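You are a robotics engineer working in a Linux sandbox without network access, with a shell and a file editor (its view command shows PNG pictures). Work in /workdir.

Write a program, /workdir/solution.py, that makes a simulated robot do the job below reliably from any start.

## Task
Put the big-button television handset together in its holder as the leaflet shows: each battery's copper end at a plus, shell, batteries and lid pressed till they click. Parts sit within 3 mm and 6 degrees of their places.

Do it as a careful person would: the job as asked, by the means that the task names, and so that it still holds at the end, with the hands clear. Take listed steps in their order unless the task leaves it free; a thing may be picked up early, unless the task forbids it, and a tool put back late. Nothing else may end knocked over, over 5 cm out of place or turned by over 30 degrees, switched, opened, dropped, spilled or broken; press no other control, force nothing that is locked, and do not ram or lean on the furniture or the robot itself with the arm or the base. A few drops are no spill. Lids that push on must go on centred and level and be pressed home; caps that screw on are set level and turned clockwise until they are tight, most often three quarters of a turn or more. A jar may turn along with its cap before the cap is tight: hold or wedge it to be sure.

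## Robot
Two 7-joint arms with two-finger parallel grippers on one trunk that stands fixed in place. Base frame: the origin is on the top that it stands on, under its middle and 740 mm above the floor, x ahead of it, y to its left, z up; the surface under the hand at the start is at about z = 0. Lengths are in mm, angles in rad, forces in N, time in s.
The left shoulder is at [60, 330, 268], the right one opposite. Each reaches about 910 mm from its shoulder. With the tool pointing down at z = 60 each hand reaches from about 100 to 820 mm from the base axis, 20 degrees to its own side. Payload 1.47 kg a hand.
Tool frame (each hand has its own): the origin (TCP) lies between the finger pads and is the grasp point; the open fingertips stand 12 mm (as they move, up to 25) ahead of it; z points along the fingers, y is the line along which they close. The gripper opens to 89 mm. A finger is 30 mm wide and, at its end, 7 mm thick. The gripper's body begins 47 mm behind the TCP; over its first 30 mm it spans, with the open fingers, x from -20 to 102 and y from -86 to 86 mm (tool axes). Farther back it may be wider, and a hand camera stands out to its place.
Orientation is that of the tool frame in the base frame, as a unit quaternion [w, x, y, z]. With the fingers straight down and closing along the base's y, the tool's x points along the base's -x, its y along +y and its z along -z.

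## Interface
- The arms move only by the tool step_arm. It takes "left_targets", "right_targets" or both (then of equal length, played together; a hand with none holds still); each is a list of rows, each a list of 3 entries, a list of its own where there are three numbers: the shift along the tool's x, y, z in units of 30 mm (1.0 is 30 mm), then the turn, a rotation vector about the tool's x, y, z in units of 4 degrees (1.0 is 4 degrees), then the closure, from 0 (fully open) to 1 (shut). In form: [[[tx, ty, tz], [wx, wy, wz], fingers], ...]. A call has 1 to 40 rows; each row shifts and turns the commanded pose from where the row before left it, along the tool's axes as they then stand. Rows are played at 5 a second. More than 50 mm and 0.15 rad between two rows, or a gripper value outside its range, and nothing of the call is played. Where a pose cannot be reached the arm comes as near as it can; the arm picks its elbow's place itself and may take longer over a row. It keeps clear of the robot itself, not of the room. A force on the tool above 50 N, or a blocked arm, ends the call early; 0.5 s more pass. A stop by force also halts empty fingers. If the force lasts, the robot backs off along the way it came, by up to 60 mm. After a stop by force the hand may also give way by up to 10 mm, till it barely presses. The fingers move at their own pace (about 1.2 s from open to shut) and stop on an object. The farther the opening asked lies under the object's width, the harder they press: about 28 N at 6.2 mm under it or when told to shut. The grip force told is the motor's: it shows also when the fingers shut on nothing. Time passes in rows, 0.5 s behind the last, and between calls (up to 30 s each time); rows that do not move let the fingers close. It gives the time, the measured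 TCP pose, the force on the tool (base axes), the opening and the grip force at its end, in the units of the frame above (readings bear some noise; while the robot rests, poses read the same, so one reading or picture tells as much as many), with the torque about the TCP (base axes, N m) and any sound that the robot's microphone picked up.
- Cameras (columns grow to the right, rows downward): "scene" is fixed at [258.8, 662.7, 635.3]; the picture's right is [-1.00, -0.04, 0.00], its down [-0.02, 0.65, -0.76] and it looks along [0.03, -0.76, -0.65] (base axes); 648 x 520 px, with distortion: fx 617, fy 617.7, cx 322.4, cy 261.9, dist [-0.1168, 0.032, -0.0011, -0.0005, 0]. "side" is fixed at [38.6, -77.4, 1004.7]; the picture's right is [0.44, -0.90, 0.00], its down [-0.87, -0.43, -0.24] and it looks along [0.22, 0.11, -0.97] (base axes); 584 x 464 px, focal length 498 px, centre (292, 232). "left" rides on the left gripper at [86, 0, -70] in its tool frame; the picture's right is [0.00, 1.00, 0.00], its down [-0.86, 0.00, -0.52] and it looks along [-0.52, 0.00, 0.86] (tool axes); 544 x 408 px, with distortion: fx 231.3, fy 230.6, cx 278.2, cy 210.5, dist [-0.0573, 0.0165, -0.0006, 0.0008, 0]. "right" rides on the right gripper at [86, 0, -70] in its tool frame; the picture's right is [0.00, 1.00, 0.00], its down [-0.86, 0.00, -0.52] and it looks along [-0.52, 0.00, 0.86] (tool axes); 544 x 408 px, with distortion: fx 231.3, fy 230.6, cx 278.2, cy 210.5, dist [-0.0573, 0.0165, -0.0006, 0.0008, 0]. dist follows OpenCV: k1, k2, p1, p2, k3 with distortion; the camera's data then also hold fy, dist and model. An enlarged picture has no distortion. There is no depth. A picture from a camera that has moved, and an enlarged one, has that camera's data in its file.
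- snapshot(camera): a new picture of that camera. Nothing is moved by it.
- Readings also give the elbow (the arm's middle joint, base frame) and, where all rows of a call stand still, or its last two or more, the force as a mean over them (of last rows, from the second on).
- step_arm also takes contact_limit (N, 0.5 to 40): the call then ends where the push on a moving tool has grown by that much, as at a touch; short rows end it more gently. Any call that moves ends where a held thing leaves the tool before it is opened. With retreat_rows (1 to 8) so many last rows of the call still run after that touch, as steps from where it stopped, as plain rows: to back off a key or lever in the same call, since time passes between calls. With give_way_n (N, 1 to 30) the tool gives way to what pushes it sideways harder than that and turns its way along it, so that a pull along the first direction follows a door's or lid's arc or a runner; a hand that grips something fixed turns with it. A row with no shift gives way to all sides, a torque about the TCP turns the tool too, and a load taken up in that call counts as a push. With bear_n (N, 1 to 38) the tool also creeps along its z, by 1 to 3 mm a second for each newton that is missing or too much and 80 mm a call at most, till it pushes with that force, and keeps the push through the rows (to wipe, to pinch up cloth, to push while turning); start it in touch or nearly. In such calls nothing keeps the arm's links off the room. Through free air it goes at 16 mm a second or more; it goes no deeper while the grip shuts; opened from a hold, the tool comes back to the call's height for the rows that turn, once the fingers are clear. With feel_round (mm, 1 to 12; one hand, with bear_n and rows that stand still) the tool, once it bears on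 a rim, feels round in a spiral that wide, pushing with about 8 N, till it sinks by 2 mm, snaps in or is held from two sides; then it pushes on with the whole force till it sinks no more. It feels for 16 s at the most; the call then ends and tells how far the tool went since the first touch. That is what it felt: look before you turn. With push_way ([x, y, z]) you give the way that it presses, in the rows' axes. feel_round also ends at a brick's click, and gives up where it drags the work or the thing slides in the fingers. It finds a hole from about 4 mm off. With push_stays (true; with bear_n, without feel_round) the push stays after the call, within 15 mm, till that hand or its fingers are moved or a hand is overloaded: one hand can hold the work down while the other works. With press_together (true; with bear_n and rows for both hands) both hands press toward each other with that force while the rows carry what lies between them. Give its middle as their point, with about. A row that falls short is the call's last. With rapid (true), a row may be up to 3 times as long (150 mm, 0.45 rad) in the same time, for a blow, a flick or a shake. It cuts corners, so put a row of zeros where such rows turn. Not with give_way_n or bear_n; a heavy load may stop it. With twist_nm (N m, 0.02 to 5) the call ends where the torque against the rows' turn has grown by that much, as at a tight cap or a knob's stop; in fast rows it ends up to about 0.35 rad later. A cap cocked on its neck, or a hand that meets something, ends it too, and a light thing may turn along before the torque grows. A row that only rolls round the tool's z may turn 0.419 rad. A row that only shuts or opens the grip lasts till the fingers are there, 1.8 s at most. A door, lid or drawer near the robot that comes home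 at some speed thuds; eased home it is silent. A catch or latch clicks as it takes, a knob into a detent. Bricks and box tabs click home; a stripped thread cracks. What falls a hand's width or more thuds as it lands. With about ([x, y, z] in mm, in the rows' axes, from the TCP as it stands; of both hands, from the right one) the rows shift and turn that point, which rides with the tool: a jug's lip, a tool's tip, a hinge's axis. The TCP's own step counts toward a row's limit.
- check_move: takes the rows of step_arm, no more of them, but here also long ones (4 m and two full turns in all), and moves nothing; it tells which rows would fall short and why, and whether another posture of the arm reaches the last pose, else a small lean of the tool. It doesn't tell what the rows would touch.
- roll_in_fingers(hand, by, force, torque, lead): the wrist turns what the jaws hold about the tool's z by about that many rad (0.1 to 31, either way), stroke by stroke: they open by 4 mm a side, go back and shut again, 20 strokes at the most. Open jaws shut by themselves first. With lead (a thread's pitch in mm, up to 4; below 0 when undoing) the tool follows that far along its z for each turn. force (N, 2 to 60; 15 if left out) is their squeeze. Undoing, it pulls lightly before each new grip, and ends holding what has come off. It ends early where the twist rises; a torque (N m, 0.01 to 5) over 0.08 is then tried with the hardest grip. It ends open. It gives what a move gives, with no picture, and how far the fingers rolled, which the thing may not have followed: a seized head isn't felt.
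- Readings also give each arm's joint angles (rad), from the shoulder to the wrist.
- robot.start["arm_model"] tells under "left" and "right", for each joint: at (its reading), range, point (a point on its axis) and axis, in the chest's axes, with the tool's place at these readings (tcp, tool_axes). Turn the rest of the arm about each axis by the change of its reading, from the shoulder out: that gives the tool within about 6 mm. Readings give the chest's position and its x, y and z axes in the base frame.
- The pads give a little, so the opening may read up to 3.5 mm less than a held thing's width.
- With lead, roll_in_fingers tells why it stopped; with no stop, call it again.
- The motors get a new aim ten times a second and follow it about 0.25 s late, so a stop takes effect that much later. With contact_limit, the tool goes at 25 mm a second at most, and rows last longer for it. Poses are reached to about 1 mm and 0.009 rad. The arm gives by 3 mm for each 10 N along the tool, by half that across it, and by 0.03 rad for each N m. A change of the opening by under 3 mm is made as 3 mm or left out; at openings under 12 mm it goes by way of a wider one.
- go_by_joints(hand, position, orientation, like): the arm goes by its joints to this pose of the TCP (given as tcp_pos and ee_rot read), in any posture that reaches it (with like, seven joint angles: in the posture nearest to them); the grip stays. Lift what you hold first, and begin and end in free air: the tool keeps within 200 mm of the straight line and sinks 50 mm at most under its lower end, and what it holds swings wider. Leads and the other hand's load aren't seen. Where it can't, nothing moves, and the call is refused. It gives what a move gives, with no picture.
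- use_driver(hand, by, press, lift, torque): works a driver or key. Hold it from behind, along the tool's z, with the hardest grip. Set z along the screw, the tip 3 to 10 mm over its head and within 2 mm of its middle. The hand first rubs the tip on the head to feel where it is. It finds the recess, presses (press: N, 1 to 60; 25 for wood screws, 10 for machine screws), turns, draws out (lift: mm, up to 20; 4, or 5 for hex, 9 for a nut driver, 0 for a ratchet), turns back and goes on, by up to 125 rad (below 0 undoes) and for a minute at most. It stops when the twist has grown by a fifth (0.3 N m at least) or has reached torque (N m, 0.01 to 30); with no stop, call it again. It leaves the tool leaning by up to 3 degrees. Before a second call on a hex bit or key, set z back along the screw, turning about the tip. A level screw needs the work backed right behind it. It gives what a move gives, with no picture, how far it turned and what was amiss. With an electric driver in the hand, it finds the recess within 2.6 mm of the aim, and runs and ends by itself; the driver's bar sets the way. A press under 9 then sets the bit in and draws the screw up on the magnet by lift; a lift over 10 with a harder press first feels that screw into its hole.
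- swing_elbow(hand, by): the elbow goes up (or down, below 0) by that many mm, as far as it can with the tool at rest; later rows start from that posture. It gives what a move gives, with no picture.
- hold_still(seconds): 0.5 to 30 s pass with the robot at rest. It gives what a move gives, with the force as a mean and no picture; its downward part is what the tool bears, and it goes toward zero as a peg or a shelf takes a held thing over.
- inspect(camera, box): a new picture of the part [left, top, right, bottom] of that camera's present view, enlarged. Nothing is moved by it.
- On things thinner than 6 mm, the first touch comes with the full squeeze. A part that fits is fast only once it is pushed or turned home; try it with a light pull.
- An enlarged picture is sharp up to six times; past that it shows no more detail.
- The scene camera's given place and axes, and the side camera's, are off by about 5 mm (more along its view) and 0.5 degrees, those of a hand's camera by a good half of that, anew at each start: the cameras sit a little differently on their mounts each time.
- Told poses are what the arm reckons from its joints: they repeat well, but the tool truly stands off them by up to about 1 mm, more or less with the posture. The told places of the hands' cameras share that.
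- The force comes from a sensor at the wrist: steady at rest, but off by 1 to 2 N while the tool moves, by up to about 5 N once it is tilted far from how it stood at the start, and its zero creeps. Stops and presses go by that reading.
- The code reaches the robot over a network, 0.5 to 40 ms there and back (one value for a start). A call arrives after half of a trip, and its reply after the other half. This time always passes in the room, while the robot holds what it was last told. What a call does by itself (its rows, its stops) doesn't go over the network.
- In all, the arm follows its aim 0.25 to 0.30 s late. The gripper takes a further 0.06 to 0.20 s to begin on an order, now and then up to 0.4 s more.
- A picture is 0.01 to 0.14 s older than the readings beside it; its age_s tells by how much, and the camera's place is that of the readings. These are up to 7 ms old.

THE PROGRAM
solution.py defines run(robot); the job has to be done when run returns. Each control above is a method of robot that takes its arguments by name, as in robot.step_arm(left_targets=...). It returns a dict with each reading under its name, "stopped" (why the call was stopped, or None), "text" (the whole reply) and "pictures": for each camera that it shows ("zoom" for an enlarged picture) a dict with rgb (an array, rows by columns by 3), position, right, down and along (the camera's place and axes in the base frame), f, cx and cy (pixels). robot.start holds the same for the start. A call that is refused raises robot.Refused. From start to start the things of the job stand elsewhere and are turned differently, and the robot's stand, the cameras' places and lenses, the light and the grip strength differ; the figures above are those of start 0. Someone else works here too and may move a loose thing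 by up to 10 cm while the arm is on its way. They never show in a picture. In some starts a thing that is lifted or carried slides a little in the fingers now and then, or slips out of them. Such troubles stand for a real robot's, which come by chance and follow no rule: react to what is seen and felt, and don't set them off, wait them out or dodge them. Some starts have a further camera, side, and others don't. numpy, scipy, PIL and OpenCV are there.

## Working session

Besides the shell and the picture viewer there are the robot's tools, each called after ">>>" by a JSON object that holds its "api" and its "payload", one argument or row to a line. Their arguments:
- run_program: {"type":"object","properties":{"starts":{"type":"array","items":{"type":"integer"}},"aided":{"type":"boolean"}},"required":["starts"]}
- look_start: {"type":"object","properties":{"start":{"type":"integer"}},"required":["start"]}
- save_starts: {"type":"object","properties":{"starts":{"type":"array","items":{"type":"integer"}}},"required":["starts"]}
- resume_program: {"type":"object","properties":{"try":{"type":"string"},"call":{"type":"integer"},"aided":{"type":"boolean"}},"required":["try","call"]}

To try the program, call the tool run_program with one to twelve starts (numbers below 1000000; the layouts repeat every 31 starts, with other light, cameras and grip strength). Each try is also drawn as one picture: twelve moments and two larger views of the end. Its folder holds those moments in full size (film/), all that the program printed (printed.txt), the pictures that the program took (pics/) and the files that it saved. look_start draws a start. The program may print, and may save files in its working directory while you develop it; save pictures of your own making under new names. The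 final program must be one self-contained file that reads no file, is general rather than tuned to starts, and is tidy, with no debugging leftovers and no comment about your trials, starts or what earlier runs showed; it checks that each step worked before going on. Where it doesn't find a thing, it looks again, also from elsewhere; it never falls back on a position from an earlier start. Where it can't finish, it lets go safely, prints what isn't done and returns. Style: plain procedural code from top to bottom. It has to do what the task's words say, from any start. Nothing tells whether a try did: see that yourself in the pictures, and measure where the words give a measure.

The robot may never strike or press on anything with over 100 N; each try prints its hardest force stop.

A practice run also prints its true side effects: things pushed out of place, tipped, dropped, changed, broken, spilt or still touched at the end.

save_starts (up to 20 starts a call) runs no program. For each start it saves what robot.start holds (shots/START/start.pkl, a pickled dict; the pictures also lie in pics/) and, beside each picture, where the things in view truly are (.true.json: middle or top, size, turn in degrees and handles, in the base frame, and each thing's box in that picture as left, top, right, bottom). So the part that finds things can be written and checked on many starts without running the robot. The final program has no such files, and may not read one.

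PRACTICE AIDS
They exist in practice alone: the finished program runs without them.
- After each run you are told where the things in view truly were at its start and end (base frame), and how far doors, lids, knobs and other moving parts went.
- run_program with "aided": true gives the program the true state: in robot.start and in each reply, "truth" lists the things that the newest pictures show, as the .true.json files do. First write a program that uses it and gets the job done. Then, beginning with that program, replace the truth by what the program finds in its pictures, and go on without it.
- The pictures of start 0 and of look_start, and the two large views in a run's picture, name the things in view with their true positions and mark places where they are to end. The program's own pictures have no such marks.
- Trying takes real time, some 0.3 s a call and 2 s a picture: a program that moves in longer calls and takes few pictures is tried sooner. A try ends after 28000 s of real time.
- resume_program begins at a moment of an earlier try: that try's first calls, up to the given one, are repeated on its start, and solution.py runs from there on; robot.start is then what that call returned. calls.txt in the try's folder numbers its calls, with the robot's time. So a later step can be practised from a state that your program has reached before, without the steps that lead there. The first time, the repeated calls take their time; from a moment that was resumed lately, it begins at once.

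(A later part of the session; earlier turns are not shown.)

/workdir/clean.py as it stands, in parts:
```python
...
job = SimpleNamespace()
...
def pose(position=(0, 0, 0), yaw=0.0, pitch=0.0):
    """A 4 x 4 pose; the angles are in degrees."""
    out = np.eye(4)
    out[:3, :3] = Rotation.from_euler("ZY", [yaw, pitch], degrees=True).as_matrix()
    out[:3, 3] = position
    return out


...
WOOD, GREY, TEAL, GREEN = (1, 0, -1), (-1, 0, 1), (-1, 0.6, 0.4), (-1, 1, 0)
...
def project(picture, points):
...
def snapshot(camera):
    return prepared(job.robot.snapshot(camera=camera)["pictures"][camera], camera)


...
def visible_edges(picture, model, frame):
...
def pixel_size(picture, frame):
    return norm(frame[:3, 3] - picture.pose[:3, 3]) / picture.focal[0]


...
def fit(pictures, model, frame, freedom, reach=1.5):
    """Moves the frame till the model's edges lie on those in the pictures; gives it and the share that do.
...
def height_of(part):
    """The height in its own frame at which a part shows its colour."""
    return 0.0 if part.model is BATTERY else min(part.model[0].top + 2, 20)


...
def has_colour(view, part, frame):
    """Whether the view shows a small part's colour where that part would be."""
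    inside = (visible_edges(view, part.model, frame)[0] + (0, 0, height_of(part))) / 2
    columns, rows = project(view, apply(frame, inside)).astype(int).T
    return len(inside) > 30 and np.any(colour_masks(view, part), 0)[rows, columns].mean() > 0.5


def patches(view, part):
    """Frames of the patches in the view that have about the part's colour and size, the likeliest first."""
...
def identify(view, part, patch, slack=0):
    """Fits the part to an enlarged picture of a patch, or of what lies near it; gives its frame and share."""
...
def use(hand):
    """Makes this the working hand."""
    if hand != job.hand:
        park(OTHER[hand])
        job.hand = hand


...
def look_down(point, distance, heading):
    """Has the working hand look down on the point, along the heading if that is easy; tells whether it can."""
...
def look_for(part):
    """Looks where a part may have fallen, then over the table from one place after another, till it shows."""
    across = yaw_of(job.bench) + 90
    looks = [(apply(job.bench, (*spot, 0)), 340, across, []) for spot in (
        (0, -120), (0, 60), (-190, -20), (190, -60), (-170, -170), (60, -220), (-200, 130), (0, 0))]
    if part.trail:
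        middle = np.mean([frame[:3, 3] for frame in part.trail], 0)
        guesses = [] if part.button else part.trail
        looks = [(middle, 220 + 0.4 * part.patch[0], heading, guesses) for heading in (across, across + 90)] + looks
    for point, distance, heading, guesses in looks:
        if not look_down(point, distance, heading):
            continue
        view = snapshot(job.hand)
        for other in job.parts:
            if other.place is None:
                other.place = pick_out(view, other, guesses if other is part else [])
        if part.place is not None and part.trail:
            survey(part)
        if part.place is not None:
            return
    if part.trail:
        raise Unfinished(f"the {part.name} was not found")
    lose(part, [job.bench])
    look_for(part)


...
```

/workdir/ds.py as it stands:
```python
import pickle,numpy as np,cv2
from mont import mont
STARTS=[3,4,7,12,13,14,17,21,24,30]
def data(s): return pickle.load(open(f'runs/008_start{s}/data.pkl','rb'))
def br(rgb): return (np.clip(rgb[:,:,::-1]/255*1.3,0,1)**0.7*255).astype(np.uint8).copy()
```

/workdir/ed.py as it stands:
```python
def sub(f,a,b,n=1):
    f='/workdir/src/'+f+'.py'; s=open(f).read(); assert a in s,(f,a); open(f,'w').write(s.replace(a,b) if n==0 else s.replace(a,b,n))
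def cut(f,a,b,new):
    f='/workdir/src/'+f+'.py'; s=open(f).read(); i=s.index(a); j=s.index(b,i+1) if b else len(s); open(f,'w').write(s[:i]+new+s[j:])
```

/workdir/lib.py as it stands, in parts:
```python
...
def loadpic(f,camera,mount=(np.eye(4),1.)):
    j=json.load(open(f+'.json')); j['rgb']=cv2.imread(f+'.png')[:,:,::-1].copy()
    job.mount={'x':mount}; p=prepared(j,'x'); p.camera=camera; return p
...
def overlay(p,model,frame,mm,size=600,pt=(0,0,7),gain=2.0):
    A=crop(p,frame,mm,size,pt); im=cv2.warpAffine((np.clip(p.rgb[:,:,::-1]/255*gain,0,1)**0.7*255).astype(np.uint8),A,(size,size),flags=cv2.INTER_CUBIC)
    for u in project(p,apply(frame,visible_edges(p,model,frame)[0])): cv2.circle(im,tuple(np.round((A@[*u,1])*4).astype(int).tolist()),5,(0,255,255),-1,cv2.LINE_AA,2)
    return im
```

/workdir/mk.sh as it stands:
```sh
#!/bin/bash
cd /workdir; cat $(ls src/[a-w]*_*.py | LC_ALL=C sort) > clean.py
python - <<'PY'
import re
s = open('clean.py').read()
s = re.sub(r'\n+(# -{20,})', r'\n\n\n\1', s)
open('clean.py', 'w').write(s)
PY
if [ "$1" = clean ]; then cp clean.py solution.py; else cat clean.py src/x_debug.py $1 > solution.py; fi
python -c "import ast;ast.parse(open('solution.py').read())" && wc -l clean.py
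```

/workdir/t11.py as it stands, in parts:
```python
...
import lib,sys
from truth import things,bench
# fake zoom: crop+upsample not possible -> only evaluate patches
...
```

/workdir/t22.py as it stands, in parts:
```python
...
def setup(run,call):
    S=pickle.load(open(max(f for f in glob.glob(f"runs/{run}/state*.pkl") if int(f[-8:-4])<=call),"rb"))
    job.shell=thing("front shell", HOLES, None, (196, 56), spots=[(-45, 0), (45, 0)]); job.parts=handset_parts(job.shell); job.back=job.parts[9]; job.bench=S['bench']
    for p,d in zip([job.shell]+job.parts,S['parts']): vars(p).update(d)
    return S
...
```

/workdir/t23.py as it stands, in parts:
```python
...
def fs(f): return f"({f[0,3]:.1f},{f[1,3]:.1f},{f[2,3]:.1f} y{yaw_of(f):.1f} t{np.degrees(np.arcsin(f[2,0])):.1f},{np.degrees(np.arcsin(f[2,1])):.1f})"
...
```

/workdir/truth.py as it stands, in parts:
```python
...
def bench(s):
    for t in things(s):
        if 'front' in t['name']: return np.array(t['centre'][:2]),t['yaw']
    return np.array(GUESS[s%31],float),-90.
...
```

View /workdir/v/a.png

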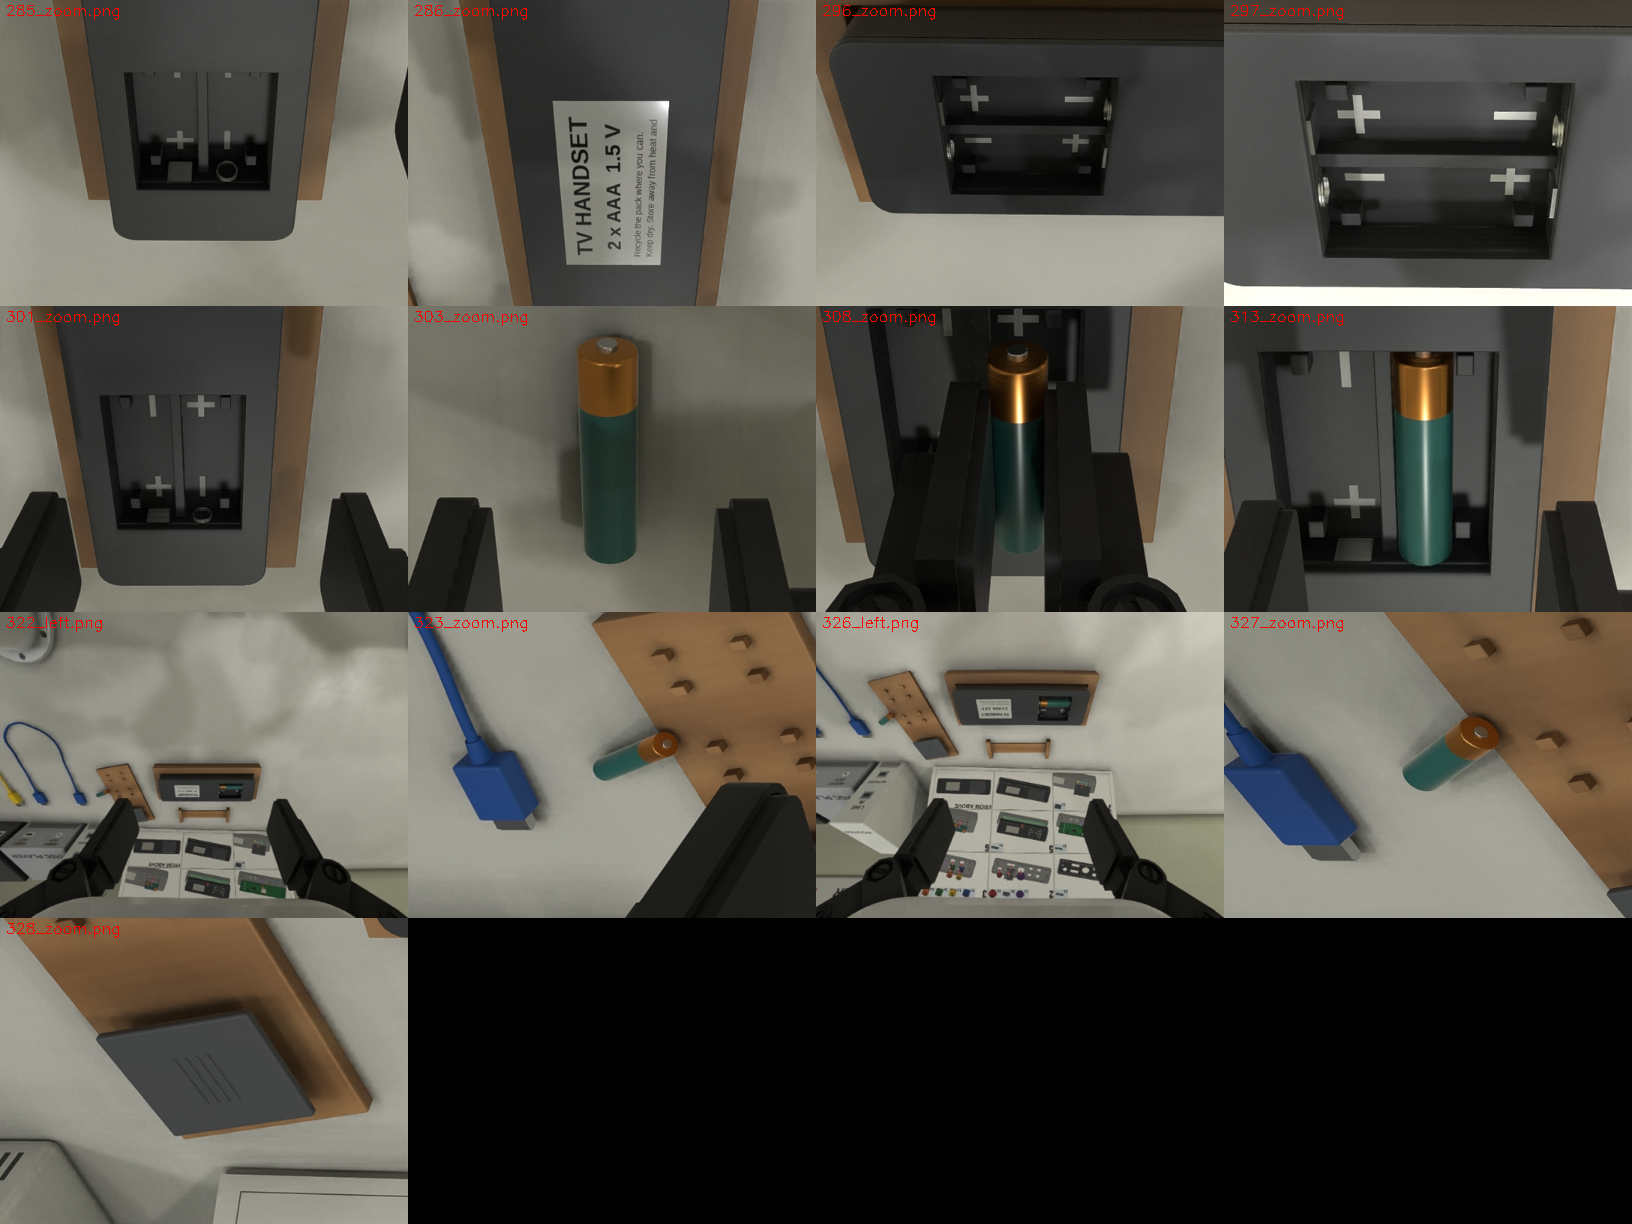

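```bash
cd /workdir; cat src/x_debug.py; cat t22.py t23.py lib.py lg.sh rs.py; cp solution.py solution_044.py; ./mk.sh
```

```text
# ======== development only
import pickle,time,sys
np.set_printoptions(precision=2,suppress=True,linewidth=170)
_log=open('log.txt','w'); _n=[0]; _calls=[0]
def log(*a): print(f"[{_calls[0]} {job.now['time_s']:.0f}s]",*a,file=_log,flush=True)
def fs(f):
    return f"({f[0,3]:.2f},{f[1,3]:.2f},{f[2,3]:.2f} y{yaw_of(f):.2f} t{np.degrees(np.arcsin(f[2,0])):.1f},{np.degrees(np.arcsin(f[2,1])):.1f})"
def fb(f): return fs(f if job.bench is None else inv(job.bench)@f)
_fit=fit; _quiet=[False]
def _show(who,pictures,model,frame,f,sh,extra=None):
    _n[0]+=1
    name=next((k for k,v in globals().items() if v is model),'shell')
    log(f'fit#{_n[0]}',who,name,f'{sh:.2f}',fb(f),'d',fs(inv(frame)@f))
    ims=[]
    for p in pictures:
        im=(np.clip(p.rgb[:,:,::-1]/255*1.3,0,1)**0.7*255).astype(np.uint8).copy()
        pts=visible_edges(p,model,f)[0]
        for u in project(p,apply(f,pts)): cv2.circle(im,tuple(np.round(u*4).astype(int).tolist()),3,(0,255,255),-1,cv2.LINE_AA,2)
        ims.append(im)
    if extra is not None: pickle.dump(([{**{k:v for k,v in vars(p).items() if k not in('smooth','rgb')},'png':cv2.imencode('.png',p.rgb)[1]} for p in pictures],name,model,frame,extra,f,job.bench,tool(job.hand or 'left')),open(f'fit{_n[0]:03d}.pkl','wb'))
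    cv2.imwrite(f'fit{_n[0]:03d}.jpg',np.hstack(ims))
def fit(pictures,model,frame,freedom,reach=1.5):
    f,sh=_fit(pictures,model,frame,freedom,reach)
    if not _quiet[0]: _show(sys._getframe(1).f_code.co_name,pictures,model,frame,f,sh,(freedom,reach) if SAVE else None)
    return f,sh
_match=match
def match(pictures,part,frame,turns,span):
    _quiet[0]=True; f,sh=_match(pictures,part,frame,turns,span); _quiet[0]=False
    _show(sys._getframe(1).f_code.co_name.replace('<genexpr>','identify')+'*'*bool(part.trail),pictures,part.model,frame,f,sh,(part.name,list(turns),span,job.back.seated) if part.trail or SAVE else None)
    return f,sh
class _Robot:
    def __init__(s,r): s.r=r; s.start=r.start; s.Refused=r.Refused
    def __getattr__(s,k):
        def f(**a):
            r=getattr(s.r,k)(**a); _calls[0]+=1
            if k not in('inspect','snapshot','check_move'):
                h=a.get('hand') or ('left' if 'left_targets' in a else 'right' if 'right_targets' in a else job.hand); job.now.update(r)
                o={x:y for x,y in a.items() if 'targets' not in x}
                ex={x:y for x,y in r.items() if not x.startswith(('left','right','chest','head','stop')) and x not in('text','pictures','time_s','stopped','truth')}
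                fr=sys._getframe(1); names=[]
                while fr and len(names)<5: names.append(fr.f_code.co_name); fr=fr.f_back
                log(k[:4],h[0],'/'.join(n for n in names if n not in('call','play','w'))[:24],len(a.get(h+'_targets',[])),fb(tool(h)),'F',np.round(r[h+'_force'],1),'o',r[h+'_opening'],"J%.1f,%.1f,%.1f"%tuple(r[h+'_joint angles'][:3]),o or '',(r['stopped'] or '').split('; the comm')[0],str(ex or '').replace('\n',' '))
            return r
        return f
def _wrap(name):
    g=globals()[name]
    def w(*a,**k):
        if name=='pick_up' and not a[0].tipping: save_state()
        r=g(*a,**k)
        if name=='go' and not r: log('GO FAILED',a[0],fb(a[1]),'at',fb(tool(a[0])),np.round(job.now[a[0]+'_joint angles'],2))
        if name=='calibrate' and a[0] in job.mount: m=job.mount[a[0]]; log('mount',m[0][:3,3],np.degrees(turn_of(m[0])),round(m[1],4),'bench',fs(job.bench))
        if name=='plan': log('==== plan',a[0].name,job.hand,a[0].turn,a[0].slant,'TIP' if a[0].tipping else 'TRAIL' if a[0].trail else '',fb(a[0].place))
        if name in('locate','grasp','sits_well','lower_in','shows_seated') and not r:
            log('!!!! FAILED',name,a[0].name); say(name[:4],a[0])
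        if name=='go' and not r and not QUIET: print(_calls[0],'go',str(job.now['stopped']).split('): ')[-1][4:16],end='; ')
        if name=='drag': say('drag',a[0])
        if name=='set_down': say('tip' if a[0].tipping else 'down',a[0])
        return r
    globals()[name]=w
def save_state():
    fv={k:{a:(b if a not in('rgb','smooth') else getattr(b,'shape',b)) for a,b in vars(v).items()} for k,v in job.first_views.items()}
    pickle.dump(dict(mount=job.mount,closure=job.closure,aim=job.aim,bench=job.bench,hand=job.hand,le=job.leaflet_end,fv=fv,parts=[{k:getattr(p,k) for k in('place','seated','seat','trail','failed','way','barred')} for p in [job.shell]+job.parts]),open(f'state{_calls[0]:04d}.pkl','wb'))
def load_state(robot,S):
    job.robot,job.now=robot,dict(robot.start)
    job.shell=thing("front shell", HOLES, None, (196, 56), spots=[(-45, 0), (45, 0)]); job.parts=handset_parts(job.shell)
    job.back=job.parts[9]; job.clicks=0; job.load=None; job.leaflet_end=S.get('le',-300)
    for k in('mount','closure','aim','bench','hand'): setattr(job,k,S[k])
    job.first_views={k:SimpleNamespace(**{**v,'rgb':np.zeros(v['rgb'],np.uint8)}) for k,v in S['fv'].items()}
    for p,d in zip([job.shell]+job.parts,S['parts']): vars(p).update(d); p.failed=list(p.failed); p.barred=list(p.barred)
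SAVE=False; QUIET=False
def say(what,part): print(what,end=' ') if QUIET else print(_calls[0],what,part.name.replace(' button',''),end='; ')
for _k in('go','calibrate','plan','pick_up','locate','grasp','sits_well','lower_in','shows_seated','set_down','drag'): _wrap(_k)
_pa=plus_ahead
def plus_ahead(p,s):
    r=_pa(p,s); log('plus',r); cv2.imwrite('plus.jpg',p.rgb[:,:,::-1]); return r
_ir=in_reach
def in_reach(h,g,*a):
    r=_ir(h,g,*a)
    if not r: log('no reach',sys._getframe(1).f_code.co_name,h,fb(g))
    return r
_hc=has_colour
def has_colour(v,p,f):
    r=_hc(v,p,f)
    if not r: log('no colour',p.name,fb(f))
    return r
_run=run
def run(robot): _run(_Robot(robot))
from lib import *
import pickle,sys
def setup(run,call):
    S=pickle.load(open(max(f for f in glob.glob(f"runs/{run}/state*.pkl") if int(f[-8:-4])<=call),"rb"))
    job.shell=thing("front shell", HOLES, None, (196, 56), spots=[(-45, 0), (45, 0)]); job.parts=handset_parts(job.shell); job.back=job.parts[9]; job.bench=S['bench']
    for p,d in zip([job.shell]+job.parts,S['parts']): vars(p).update(d)
    return S
if __name__=='__main__':
  ims=[]
  for run,call,pics in (('034_start43',266,(323,331)),('034_start44',313,None)):
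    S=setup(run,call); part=job.back; part.trail=[job.bench]
    fs=sorted(f for f in glob.glob(f'runs/{run}/pics/*_left.png'))[-10:]
    for f in fs[:2]:
        v=loadpic(f[:-4],'left',S['mount']['left'])
        ms=colour_masks(v,part)
        row=[v.rgb[:,:,::-1]]+[cv2.cvtColor(ms[k].astype(np.uint8)*255,cv2.COLOR_GRAY2BGR) for k in (0,1,2)]
        ims.append(np.hstack(row)); print(f,[ (inv(job.bench)@p)[:3,3] for p in patches(v,part)])
  cv2.imwrite('v/a.png',cv2.resize(np.vstack(ims),None,fx=.7,fy=.7,interpolation=cv2.INTER_AREA))
from t22 import *
import time
def pk(run,n):
    P,name,model,frame,extra,f,bench,tl=pickle.load(open(f'runs/{run}/fit{n:03d}.pkl','rb'))
    out=[]
    for d in P:
        d=dict(d); rgb=cv2.imdecode(d.pop('png'),1); p=SimpleNamespace(**d,rgb=rgb); p.smooth=cv2.GaussianBlur(rgb.astype(np.float32),(0,0),1.0); out.append(p)
    return out,frame,extra,f,bench
def fs(f): return f"({f[0,3]:.1f},{f[1,3]:.1f},{f[2,3]:.1f} y{yaw_of(f):.1f} t{np.degrees(np.arcsin(f[2,0])):.1f},{np.degrees(np.arcsin(f[2,1])):.1f})"
if __name__=='__main__':
  ims=[]
  for run,call,pic,n in (('034_start43',266,312,92),('034_start43',266,323,97),('034_start44',313,358,124),('034_start44',313,368,132)):
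    S=setup(run,call); part=job.back; part.trail=[job.bench]
    v=loadpic(f'runs/{run}/pics/{pic}_left','left',S['mount']['left'])
    P=pk(run,n)[0]
    enlarge=lambda *a: P[0]
    import lib; lib.enlarge=enlarge
    for p in patches(v,part)[:1]:
        t=time.time(); f,sh=identify(v,part,p)
        print(run,pic,fs(inv(job.bench)@p),'->',fs(inv(job.bench)@f),round(sh,2),round(time.time()-t,1))
        ims.append(overlay(P[0],part.model,f,260,500,gain=1.3))
  cv2.imwrite('v/a.png',np.hstack(ims))
import glob,os
_src=''.join(open(f).read() for f in sorted(glob.glob('/workdir/src/[a-w]*_*.py')))
open('/tmp/_lib.py','w').write(_src)
exec(compile(_src,'/tmp/_lib.py','exec'))
job.mount={}; job.bench=None; job.closure={'left':0.,'right':0.}; job.hand=None
from ds import *
def up(p,toolpose=None,opening=88.7,mount=None):
    """upgrade a dataset picture"""
    q=SimpleNamespace(**vars(p)); q.smooth=cv2.GaussianBlur(q.rgb.astype(np.float32),(0,0),1.0)
    q.grain=1.5+1.5*np.median(norm(q.smooth[2:]-q.smooth[:-2],axis=2)); q.in_front=[]
    if toolpose is not None:
        x,y,z,w=Rotation.from_matrix(toolpose[:3,:3]).as_quat()
        job.now={q.camera+'_opening':opening,q.camera+'_ee_rot':[w,x,y,z],q.camera+'_tcp_pos':toolpose[:3,3]}
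        q.in_front=in_front(q.camera)
    if mount is not None: q.pose=q.pose@mount[0]; q.focal=q.focal*mount[1]
    return q
def drawfit(p,model,frame,im=None,crop=None,z=2):
    im=cv2.resize(br(p.rgb),None,fx=z,fy=z,interpolation=cv2.INTER_CUBIC) if im is None else im
    pts,_,_=visible_edges(p,model,frame)
    for u in (project(p,apply(frame,pts))+.5)*z-.5: cv2.circle(im,tuple(np.round(u*4).astype(int).tolist()),4,(0,255,255),-1,cv2.LINE_AA,2)
    if crop:
        c=(project(p,frame[:3,3]+[0,0,7])*z).astype(int); r=int(crop/pixel_size(p,frame)*z/2)
        im=cv2.getRectSubPix(im,(2*r,2*r),(float(c[0]),float(c[1])))
    return im
np.set_printoptions(precision=2,suppress=True,linewidth=170)
import json
def loadpic(f,camera,mount=(np.eye(4),1.)):
    j=json.load(open(f+'.json')); j['rgb']=cv2.imread(f+'.png')[:,:,::-1].copy()
    job.mount={'x':mount}; p=prepared(j,'x'); p.camera=camera; return p
def crop(p,frame,mm,size=600,pt=(0,0,7)):
    c=project(p,apply(frame,pt)); r=mm/pixel_size(p,frame)/2; z=size/2/r
    A=np.array([[z,0,size/2-z*c[0]],[0,z,size/2-z*c[1]]]); return A
def overlay(p,model,frame,mm,size=600,pt=(0,0,7),gain=2.0):
    A=crop(p,frame,mm,size,pt); im=cv2.warpAffine((np.clip(p.rgb[:,:,::-1]/255*gain,0,1)**0.7*255).astype(np.uint8),A,(size,size),flags=cv2.INTER_CUBIC)
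    for u in project(p,apply(frame,visible_edges(p,model,frame)[0])): cv2.circle(im,tuple(np.round((A@[*u,1])*4).astype(int).tolist()),5,(0,255,255),-1,cv2.LINE_AA,2)
    return im
#!/bin/bash
# lg.sh run from to [width]
awk -v a=$2 -v b=$3 '/^\[/{split(substr($1,2),x," "); n=x[1]+0} n>=a&&n<=b&&/^\[/' runs/$1/log.txt | sed -E "s/step //; s/\{.contact_limit.: 4(.0)?\}//; s/stopped in row ([0-9]+) \([a-z]+ hand\): the force on the tool changed.*/TOUCH \1/; s/\/assem[a-z]*//; s/ +/ /g" | cut -c1-${4:-150}
"""rs.py RUN CALL [body.py]: build a solution that resumes from a saved state"""
import sys,base64,subprocess,glob
run,call=sys.argv[1],int(sys.argv[2])
S=base64.b64encode(open(max(f for f in glob.glob(f"runs/{run}/state*.pkl") if int(f[-8:-4])<=call),"rb").read()).decode()
body=open(sys.argv[3]).read() if len(sys.argv)>3 else ''
open('/tmp/extra.py','w').write(f'''
import base64
def begin(robot):
    load_state(robot,pickle.loads(base64.b64decode("{S}")))
    _calls[0]={call}; job.now.setdefault('time_s',0); call("hold_still",seconds=0.5)
def find_holder(): pass
def calibrate_hands(): pass
_as0=assemble
def assemble(part):
    if not part.seated: _as0(part)
_cb=check_buttons; _rm=read_marks
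def check_buttons(b):
    if not job.parts[8].seated and not SKIP: _cb(b)
def read_marks(b):
    if not SKIP or not READ: _rm(b)
SKIP=False; READ=False
'''+body)
subprocess.run(['./mk.sh','/tmp/extra.py'])
1302 clean.py
```

>>> {"api": "run_program", "payload": {
  "starts": [123,105]
}}

```text
start 123: the program ran to its end; ended at 437 s after 327 calls; force stops 0; side effects: none; picture: runs/045_start123/film.png
truly, at the start (base frame, mm): round button middle [456.0, 78.0, 8.0], turned 9.0 degrees; rocker button middle [255.0, 152.0, 8.0], turned -155.0 degrees; rocker button middle [378.0, 152.0, 8.0], turned -112.0 degrees; big round button middle [312.0, 124.0, 8.0], turned -54.0 degrees; square button middle [450.0, 238.0, 8.0], turned 173.0 degrees; square button middle [124.0, -71.0, 8.0], turned 96.0 degrees; square button middle [248.0, 201.0, 8.0], turned 2.0 degrees; square button middle [260.0, 32.0, 8.0], turned -10.0 degrees; circuit board middle [462.0, -48.0, 17.0], turned -89.0 degrees; handset back shell middle [211.0, -97.0, 10.0], turned 89.0 degrees; copper-ended battery middle [138.0, -138.0, 5.0], turned -155.0 degrees; copper-ended battery middle [389.0, -286.0, 10.0], turned 120.0 degrees; battery lid middle [452.0, -222.0, 18.0], turned -79.0 degrees; battery rest middle [403.0, -231.0, 9.0], turned -79.0 degrees; handset leaflet middle [617.0, -40.0, 133.0], turned -92.0 degrees; handset front shell middle [355.0, -40.0, 24.0], turned -90.0 degrees
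truly, at the end (base frame, mm): round button middle [367.0, -113.0, 19.0], turned 0.0 degrees; rocker button middle [343.0, -80.0, 19.0], turned 90.0 degrees; rocker button middle [368.0, -80.0, 19.0], turned -90.0 degrees; big round button middle [355.0, -42.0, 19.0], turned -90.0 degrees; square button middle [368.0, -10.0, 19.0], turned 180.0 degrees; square button middle [343.0, -10.0, 19.0], turned 90.0 degrees; square button middle [368.0, 18.0, 19.0], turned 0.0 degrees; square button middle [343.0, 18.0, 19.0], turned 0.0 degrees; circuit board middle [355.0, -40.0, 32.0], turned -90.0 degrees; handset back shell middle [356.0, -40.0, 33.0], turned -90.0 degrees; copper-ended battery middle [349.0, 9.0, 37.0], turned -90.0 degrees; copper-ended battery middle [363.0, 9.0, 37.0], turned 90.0 degrees; battery lid middle [356.0, 9.0, 43.0], turned -90.0 degrees; network plug middle [410.0, -523.0, 7.0], turned -90.0 degrees; video lead middle [294.0, -405.0, 3.0]
122 go held thing l; 126 down orange; 283 go held thing l; 287 down battery lid; 289 show battery lid; 306 down battery lid; The handset is put together.

start 105: the program ran to its end; ended at 495 s after 328 calls; force stops 0; side effects: none; picture: runs/045_start105/film.png
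truly, at the start (base frame, mm): round button middle [300.0, 325.0, 8.0], turned 81.0 degrees; rocker button middle [412.0, 204.0, 8.0], turned -167.0 degrees; rocker button middle [195.0, 433.0, 8.0], turned -100.0 degrees; big round button middle [384.0, 302.0, 8.0], turned 17.0 degrees; square button middle [211.0, 367.0, 8.0], turned -85.0 degrees; square button middle [501.0, 387.0, 8.0], turned -108.0 degrees; square button middle [258.0, 269.0, 8.0], turned -164.0 degrees; square button middle [420.0, 359.0, 8.0], turned 19.0 degrees; circuit board middle [315.0, 540.0, 17.0], turned 48.0 degrees; handset back shell middle [619.0, 450.0, 10.0], turned -177.0 degrees; copper-ended battery middle [624.0, 673.0, 5.0], turned -165.0 degrees; copper-ended battery middle [513.0, 657.0, 13.0], turned 63.0 degrees; battery lid middle [456.0, 687.0, 18.0], turned 63.0 degrees; handset front shell middle [414.0, 492.0, 24.0], turned 45.0 degrees; ribbed rest middle [315.0, 540.0, 6.0], turned 48.0 degrees; handset leaflet middle [210.0, 670.0, 133.0], turned 45.0 degrees
truly, at the end (base frame, mm): rocker button middle [434.0, 528.0, 19.0], turned -135.0 degrees; rocker button middle [451.0, 511.0, 19.0], turned -135.0 degrees; big round button middle [416.0, 493.0, 19.0], turned 45.0 degrees; square button middle [384.0, 479.0, 19.0], turned -45.0 degrees; square button middle [402.0, 461.0, 19.0], turned -135.0 degrees; square button middle [382.0, 441.0, 19.0], turned 46.0 degrees; circuit board middle [414.0, 491.0, 32.0], turned 45.0 degrees; handset back shell middle [414.0, 491.0, 33.0], turned 45.0 degrees; copper-ended battery middle [384.0, 452.0, 37.0], turned 45.0 degrees; copper-ended battery middle [374.0, 462.0, 37.0], turned -135.0 degrees; battery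 lid middle [379.0, 457.0, 43.0], turned 45.0 degrees
71 down second rocker; 74 loca second rocker; 120 down orange; 158 down yellow; 268 gras second battery; 287 down second battery; The handset is put together.
```

```bash
cd /workdir; grep -n "BATTERY\|battery\|mount" runs/045_start123/log.txt | cut -c1-170 | head -40; sed -n 270,300p runs/044_start123/calls.txt | tr '\n' ';'; ls runs/044_start123/pics | grep "png" | grep -v zoom | tr '\n' ' '
```

```text
18:[18 18s] mount [4.13 1.14 0.98] [-0.03  0.04 -0.27] 0.9994 bench (354.73,-40.44,-0.00 y-89.93 t0.0,0.0)
33:[32 37s] mount [ 0.45 -1.47 -0.07] [-0.19  0.23  0.14] 1.0017 bench (355.32,-39.73,0.04 y-90.03 t0.0,0.0)
44:[45 42s] fit#27 identify BATTERY 0.49 (93.17,-208.02,5.20 y115.15 t0.0,0.0) d (-1.62,-0.42,-0.01 y-1.95 t0.0,0.0)
45:[45 42s] fit#28 identify BATTERY 0.75 (97.50,-217.21,5.20 y-64.91 t-0.0,-0.0) d (1.78,0.09,-0.01 y-2.01 t-0.0,-0.0)
97:[98 100s] fit#48 identify BATTERY 0.53 (93.26,-207.02,5.21 y115.07 t0.0,-0.0) d (-1.26,-0.35,-0.00 y-0.29 t0.0,-0.0)
98:[98 100s] fit#49 identify BATTERY 0.73 (97.53,-216.14,5.20 y-64.94 t-0.0,-0.0) d (1.33,0.30,-0.01 y-0.30 t-0.0,-0.0)
99:[99 100s] fit#50 identify BATTERY 0.78 (246.82,34.23,9.62 y-150.70 t13.8,-0.2) d (5.23,-1.02,4.41 y-7.27 t13.8,-0.2)
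100:[99 100s] fit#51 identify BATTERY 0.38 (253.49,39.27,9.52 y29.08 t-13.7,0.1) d (-6.87,1.09,4.31 y-7.49 t-13.7,0.1)
231:[231 273s] ==== plan first battery left 180 (0, 0, 0)  (97.50,-217.21,5.20 y-64.91 t-0.0,-0.0)
236:[235 279s] fit#97 locate BATTERY 0.84 (98.13,-217.46,5.22 y-64.90 t0.0,0.0) d (0.49,0.46,0.02 y0.01 t0.0,0.0)
241:[240 289s] fit#98 sits_well BATTERY 0.57 (-47.54,-6.81,52.51 y-0.45 t0.0,0.3) d (0.15,-0.59,-0.01 y-0.07 t0.0,-0.0)
246:[245 294s] fit#99 shows_seated BATTERY 0.74 (-47.44,-8.34,37.23 y-0.21 t0.1,0.0) d (0.30,-0.44,-0.03 y-0.13 t0.1,-0.0)
254:[253 312s] ==== plan second battery right 180 (0, 0, 0)  (246.82,34.23,9.62 y-150.70 t13.8,-0.2)
263:[261 326s] fit#102 locate BATTERY 0.73 (246.00,33.37,9.81 y-150.43 t13.7,-0.1) d (1.15,0.36,-0.09 y0.23 t-0.1,0.2)
267:[265 334s] fit#103 sits_well BATTERY 0.38 (-48.10,6.25,53.59 y179.84 t0.2,-0.1) d (-0.91,-0.26,-0.01 y-0.03 t0.0,-0.0)
272:[270 339s] fit#104 shows_seated BATTERY 0.65 (-47.92,6.52,37.28 y179.64 t0.0,-0.0) d (-0.75,0.48,0.03 y-0.23 t0.0,0.0)
278:[276 349s] ==== plan battery lid right 180 (0, 0, 0)  (183.77,97.70,17.75 y-169.30 t-0.0,-0.0)
294:[289 366s] !!!! FAILED shows_seated battery lid
299:[297 374s] ==== plan battery lid right 90 (0, 0, 0) TRAIL (99.84,73.44,8.80 y-173.32 t10.0,0.0)
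309:[307 394s] ==== plan battery lid right 180 (0, 0, 0)  (39.28,-110.86,3.70 y-173.32 t0.0,0.0)
270 353.9 s swing_elbow;271 357.7 s step_arm;272 357.7 s inspect;273 359.1 s step_arm;274 360.0 s step_arm;275 361.3 s step_arm;276 362.3 s step_arm;277 362.3 s inspect;278 363.7 s step_arm;279 364.6 s step_arm;280 368.4 s step_arm;281 370.5 s step_arm;282 371.8 s step_arm;283 371.9 s check_move;284 375.2 s step_arm;285 375.2 s snapshot;286 375.3 s inspect;287 375.9 s check_move;288 377.2 s step_arm;289 377.2 s snapshot;290 377.2 s inspect;291 377.8 s inspect;292 378.0 s check_move;293 379.7 s step_arm;294 379.7 s snapshot;295 379.8 s check_move;296 382.3 s step_arm;297 382.3 s snapshot;298 382.3 s inspect;299 382.9 s check_move;300 385.0 s step_arm;000_left.png 000_right.png 000_scene.png 000_side.png 007_left.png 042_right.png 071_right.png 155_right.png 168_left.png 322_left.png 326_left.png 331_left.png 334_left.png 339_left.png 342_left.png 345_left.png 348_left.png 352_left.png 359_left.png 364_left.png 372_left.png 377_left.png 385_left.png 393_left.png 401_left.png 408_left.png 412_left.png 
```

```bash
cd /workdir; cat > t30.py <<'EOF'
from t23 import *
import lib
S=setup('045_start123',253); part=job.parts[11]; part.place=None; part.trail=[]
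M=S['mount']['left']
true=job.bench@pose((246.0,33.4,9.8),-150.4,-13.7)
print(fs(inv(job.bench)@true))
ims=[]
for v,z in ((322,323),(326,327),(334,335),(348,349),(352,353),(352,354),(352,355),(364,365),(None,369),(377,378),(None,381),(385,386),(None,390)):
    Z=loadpic(f'runs/044_start123/pics/{z}_zoom','left',M)
    u=project(Z,true[:3,3])
    if not (0<u[0]<Z.rgb.shape[1] and 0<u[1]<Z.rgb.shape[0]): print(z,'elsewhere'); continue
    lib.enlarge=lambda *a: Z
    f,sh=fit([Z],part.model,true,(5,5,1.15,0.01,1.1,10),2.2)
    print(z,'from truth',fs(inv(job.bench)@f),round(sh,2),'dist',round(norm(Z.pose[:3,3]-true[:3,3])), 'px',round(pixel_size(Z,true),3))
    if v:
        V=loadpic(f'runs/044_start123/pics/{v}_left','left',M)
        for p in patches(V,part):
            if norm(p[:3,3]-true[:3,3])<30:
                f,sh=identify(V,part,p)
                print('   patch',fs(inv(job.bench)@p),'->',fs(inv(job.bench)@f),round(sh,2),has_colour(V,part,f))
    ims.append(overlay(Z,part.model,f,80,400,pt=(0,0,0),gain=1.3))
while len(ims)%4: ims.append(ims[0]*0)
cv2.imwrite('v/a.png',np.vstack([np.hstack(ims[i:i+4]) for i in range(0,len(ims),4)]))
EOF
rm -f v/a.png; python t30.py
```

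```text
(246.0,33.4,9.8 y-150.4 t13.7,0.0)
323 from truth (246.9,34.1,9.7 y-150.0 t13.9,-0.1) 0.79 dist 475 px 0.365
   patch (259.5,41.1,5.2 y-152.7 t0.0,0.0) -> (246.9,34.1,9.7 y-149.9 t13.7,0.3) 0.78 False
327 from truth (248.0,34.5,9.8 y-150.1 t13.8,-0.1) 0.86 dist 404 px 0.321
   patch (261.0,41.6,5.2 y-147.2 t0.0,0.0) -> (247.7,34.3,10.1 y-150.2 t13.7,-0.2) 0.86 False
335 from truth (247.3,34.2,9.6 y-149.7 t14.0,-0.2) 0.75 dist 402 px 0.292
   patch (257.7,39.8,5.2 y-162.3 t0.0,0.0) -> (247.3,34.2,9.7 y-149.7 t13.8,-0.2) 0.75 False
349 from truth (247.0,33.9,9.7 y-150.5 t14.2,0.0) 0.89 dist 416 px 0.327
   patch (258.6,38.9,5.2 y-147.8 t0.0,0.0) -> (247.0,33.9,9.7 y-150.6 t14.0,-0.3) 0.87 False
353 elsewhere
354 from truth (245.9,33.4,10.2 y-150.5 t14.1,0.0) 0.86 dist 369 px 0.293
   patch (258.9,39.4,5.2 y-145.1 t0.0,0.0) -> (245.9,33.4,10.1 y-150.4 t14.0,0.3) 0.86 False
355 elsewhere
365 elsewhere
369 elsewhere
378 elsewhere
381 elsewhere
386 from truth (248.0,34.2,9.5 y-149.6 t13.9,-0.2) 0.78 dist 401 px 0.292
   patch (257.6,40.1,5.2 y-155.5 t0.0,0.0) -> (247.9,34.0,9.8 y-149.7 t13.8,-0.4) 0.78 False
390 elsewhere
```

View /workdir/v/a.png

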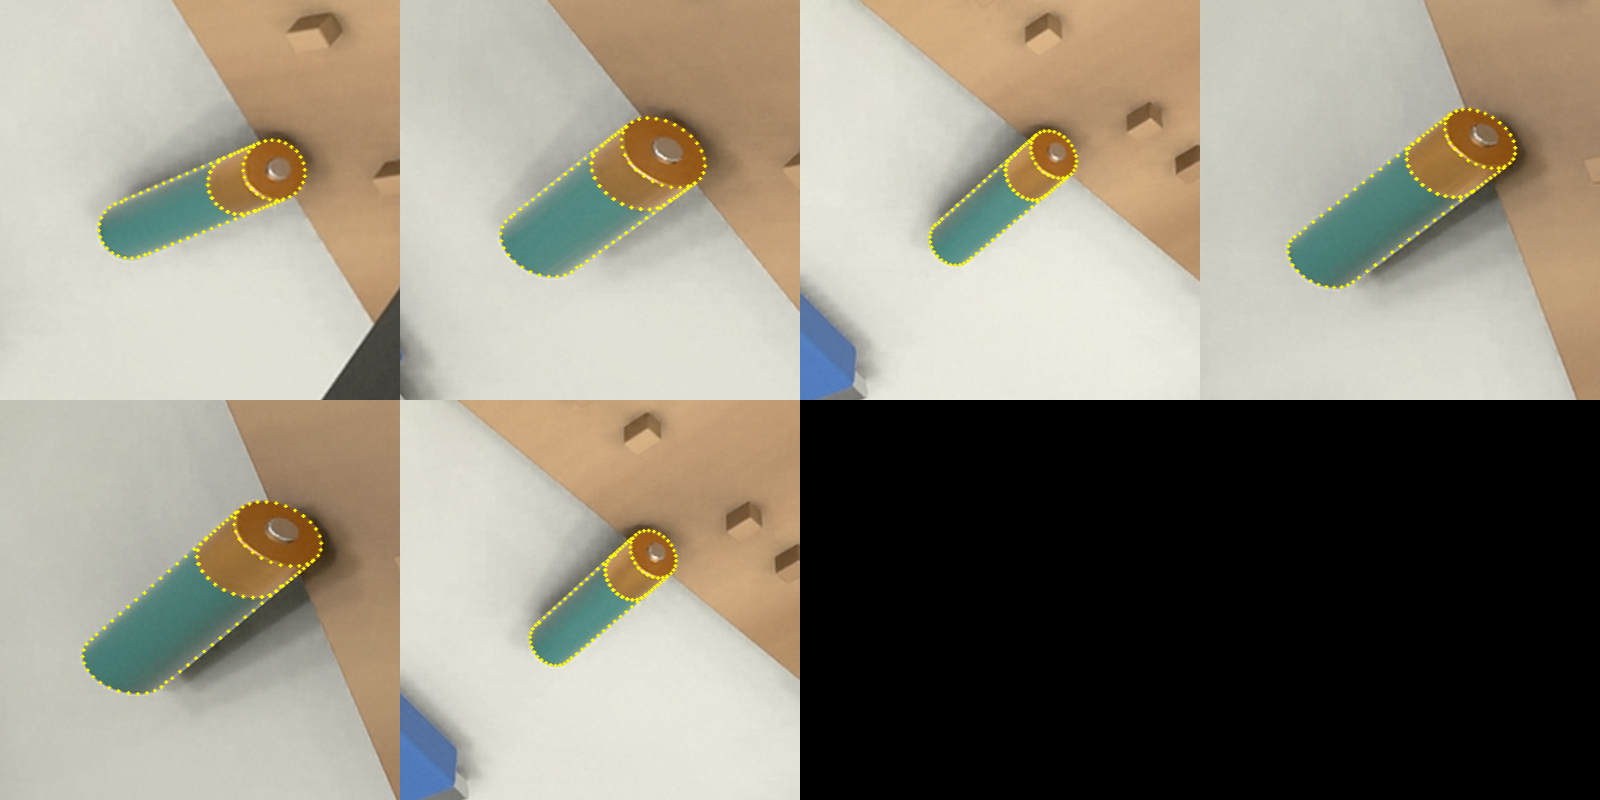

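```bash
cd /workdir; python - <<'EOF'
from ed import *
sub('e_find','''    inside = (visible_edges(view, part.model, frame)[0] + (0, 0, height_of(part))) / 2
''','''    points, _, tints = visible_edges(view, part.model, frame)
    inside = (points[(tints != WOOD).any(1)] + (0, 0, height_of(part))) / 2
''')
sub('e_find','len(inside) > 30 and','len(points) > 30 and')
sub('f_look','''    for point, distance, heading, guesses in looks:
        if not look_down(point, distance, heading):
            continue
        view = snapshot(job.hand)
''','''    for hand, (point, distance, heading, guesses) in product(sorted(job.mount, key=job.hand.__ne__), looks):
        use(hand)
        if not look_down(point, distance, heading):
            continue
        view = snapshot(hand)
''')
EOF
python t30.py; cat runs/044_start105/printed.txt; cat runs/044_start105/calls.txt | awk '{printf "%s %s %s; ", $1,$2,substr($4,1,4)}'
```

```text
(246.0,33.4,9.8 y-150.4 t13.7,0.0)
323 from truth (246.9,34.1,9.7 y-150.0 t13.9,-0.1) 0.79 dist 475 px 0.365
   patch (259.5,41.1,5.2 y-152.7 t0.0,0.0) -> (246.9,34.1,9.7 y-149.9 t13.7,0.3) 0.78 True
327 from truth (248.0,34.5,9.8 y-150.1 t13.8,-0.1) 0.86 dist 404 px 0.321
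   patch (261.0,41.6,5.2 y-147.2 t0.0,0.0) -> (247.7,34.3,10.1 y-150.2 t13.7,-0.2) 0.86 True
335 from truth (247.3,34.2,9.6 y-149.7 t14.0,-0.2) 0.75 dist 402 px 0.292
   patch (257.7,39.8,5.2 y-162.3 t0.0,0.0) -> (247.3,34.2,9.7 y-149.7 t13.8,-0.2) 0.75 True
349 from truth (247.0,33.9,9.7 y-150.5 t14.2,0.0) 0.89 dist 416 px 0.327
   patch (258.6,38.9,5.2 y-147.8 t0.0,0.0) -> (247.0,33.9,9.7 y-150.6 t14.0,-0.3) 0.87 True
353 elsewhere
354 from truth (245.9,33.4,10.2 y-150.5 t14.1,0.0) 0.86 dist 369 px 0.293
   patch (258.9,39.4,5.2 y-145.1 t0.0,0.0) -> (245.9,33.4,10.1 y-150.4 t14.0,0.3) 0.86 True
355 elsewhere
365 elsewhere
369 elsewhere
378 elsewhere
381 elsewhere
386 from truth (248.0,34.2,9.5 y-149.6 t13.9,-0.2) 0.78 dist 401 px 0.292
   patch (257.6,40.1,5.2 y-155.5 t0.0,0.0) -> (247.9,34.0,9.8 y-149.7 t13.8,-0.4) 0.78 True
390 elsewhere
The handset is put together.
1 0.1 insp; 2 5.0 step; 3 13.2 step; 4 13.2 snap; 5 13.3 insp; 6 13.4 insp; 7 13.5 insp; 8 16.4 step; 9 16.4 insp; 10 16.4 insp; 11 20.5 step; 12 20.6 insp; 13 20.6 insp; 14 23.2 step; 15 23.2 insp; 16 23.3 insp; 17 23.6 chec; 18 25.9 step; 19 25.9 snap; 20 26.0 insp; 21 26.2 insp; 22 26.4 insp; 23 26.6 insp; 24 26.8 insp; 25 26.9 insp; 26 27.1 insp; 27 27.3 insp; 28 27.4 insp; 29 27.6 insp; 30 27.7 insp; 31 27.9 insp; 32 28.1 insp; 33 28.4 insp; 34 28.6 insp; 35 29.1 insp; 36 29.7 insp; 37 30.3 chec; 38 32.5 step; 39 32.5 insp; 40 36.0 step; 41 37.3 step; 42 40.5 step; 43 40.5 insp; 44 40.6 insp; 45 42.3 step; 46 43.2 step; 47 44.5 step; 48 45.5 step; 49 45.5 insp; 50 45.6 chec; 51 48.0 step; 52 48.0 insp; 53 51.3 step; 54 52.6 step; 55 56.8 step; 56 56.8 insp; 57 56.9 insp; 58 58.5 step; 59 59.7 step; 60 61.0 step; 61 62.0 step; 62 62.0 insp; 63 62.1 chec; 64 63.8 step; 65 63.9 snap; 66 63.9 insp; 67 64.1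 chec; 68 65.7 step; 69 65.7 snap; 70 65.7 insp; 71 66.0 insp; 72 68.6 chec; 73 73.3 step; 74 73.4 insp; 75 78.3 step; 76 79.7 step; 77 81.1 step; 78 82.3 swin; 79 85.4 step; 80 86.2 step; 81 88.6 step; 82 89.8 step; 83 91.1 step; 84 91.2 chec; 85 92.9 step; 86 93.0 insp; 87 96.2 step; 88 97.5 step; 89 100.7 step; 90 100.7 insp; 91 100.8 insp; 92 102.5 step; 93 103.4 step; 94 104.8 step; 95 105.7 step; 96 105.7 insp; 97 107.0 chec; 98 109.2 step; 99 109.2 insp; 100 112.5 step; 101 113.9 step; 102 117.7 step; 103 117.7 insp; 104 117.8 insp; 105 119.4 step; 106 120.4 step; 107 121.7 step; 108 122.7 step; 109 122.7 insp; 110 125.5 chec; 111 128.5 step; 112 128.5 insp; 113 132.7 step; 114 134.1 step; 115 135.5 step; 116 138.1 step; 117 138.8 step; 118 141.3 step; 119 142.7 step; 120 144.1 step; 121 144.2 chec; 122 145.9 step; 123 145.9 insp; 124 149.2 step; 125 150.3 step; 126 153.1 step; 127 153.1 insp; 128 153.2 insp; 129 154.8 step; 130 156.3 step; 131 157.7 step; 132 158.6 step; 133 158.6 insp; 134 158.7 chec; 135 160.5 step; 136 160.5 insp; 137 163.8 step; 138 165.1 step; 139 167.7 step; 140 167.7 insp; 141 167.8 insp; 142 169.4 step; 143 170.6 step; 144 171.9 step; 145 172.9 step; 146 172.9 insp; 147 175.4 chec; 148 177.7 step; 149 177.7 insp; 150 181.6 step; 151 182.9 step; 152 184.3 step; 153 186.5 step; 154 187.2 step; 155 189.8 step; 156 190.9 step; 157 192.3 step; 158 192.3 chec; 159 194.1 step; 160 194.1 insp; 161 197.6 step; 162 198.7 step; 163 201.5 step; 164 201.5 insp; 165 201.5 insp; 166 203.2 step; 167 204.3 step; 168 205.7 step; 169 206.6 step; 170 206.7 insp; 171 206.8 chec; 172 208.6 step; 173 208.6 insp; 174 212.1 step; 175 213.4 step; 176 215.6 step; 177 215.6 insp; 178 215.7 insp; 179 217.4 step; 180 225.0 step; 181 226.5 step; 182 227.4 step; 183 228.5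 step; 184 228.5 insp; 185 228.6 chec; 186 232.4 step; 187 232.4 insp; 188 232.5 insp; 189 232.5 insp; 190 232.6 insp; 191 232.7 insp; 192 232.8 insp; 193 232.8 insp; 194 232.9 insp; 195 233.0 chec; 196 234.2 step; 197 234.2 insp; 198 234.2 insp; 199 236.1 step; 200 236.1 insp; 201 236.2 insp; 202 239.6 step; 203 240.7 step; 204 243.1 step; 205 243.1 insp; 206 243.1 insp; 207 245.2 step; 208 246.1 step; 209 247.4 step; 210 248.4 step; 211 248.4 insp; 212 248.4 insp; 213 248.7 chec; 214 251.9 step; 215 251.9 insp; 216 251.9 insp; 217 256.8 step; 218 256.8 insp; 219 256.8 insp; 220 260.2 step; 221 262.1 step; 222 267.3 step; 223 267.3 insp; 224 267.3 insp; 225 270.0 step; 226 271.2 step; 227 272.5 step; 228 273.4 step; 229 273.5 insp; 230 273.5 insp; 231 275.3 step; 232 276.5 step; 233 279.9 step; 234 282.1 step; 235 284.2 step; 236 285.6 step; 237 285.6 chec; 238 289.6 step; 239 289.6 insp; 240 289.7 insp; 241 290.3 chec; 242 293.9 step; 243 293.9 insp; 244 298.7 step; 245 298.7 insp; 246 302.1 step; 247 303.3 step; 248 308.6 step; 249 308.7 insp; 250 310.1 step; 251 311.0 step; 252 312.3 step; 253 313.3 step; 254 313.3 insp; 255 314.7 step; 256 315.7 step; 257 319.2 step; 258 321.3 step; 259 322.6 step; 260 323.1 chec; 261 330.6 step; 262 330.7 insp; 263 335.9 step; 264 335.9 insp; 265 339.3 step; 266 341.1 step; 267 342.2 swin; 268 347.8 step; 269 347.8 insp; 270 349.2 step; 271 350.7 step; 272 352.0 step; 273 353.0 step; 274 353.0 insp; 275 354.8 step; 276 358.0 step; 277 361.6 step; 278 363.7 step; 279 365.1 step; 280 365.2 chec; 281 368.4 step; 282 368.4 insp; 283 370.6 step; 284 370.6 insp; 285 374.1 step; 286 375.9 step; 287 379.5 step; 288 379.5 insp; 289 381.5 step; 290 382.6 step; 291 384.0 step; 292 384.9 step; 293 385.0 insp; 294 386.9 step; 295 390.1 step; 296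 393.3 step; 297 395.5 step; 298 396.8 step; 299 405.4 step; 300 411.6 step; 
```

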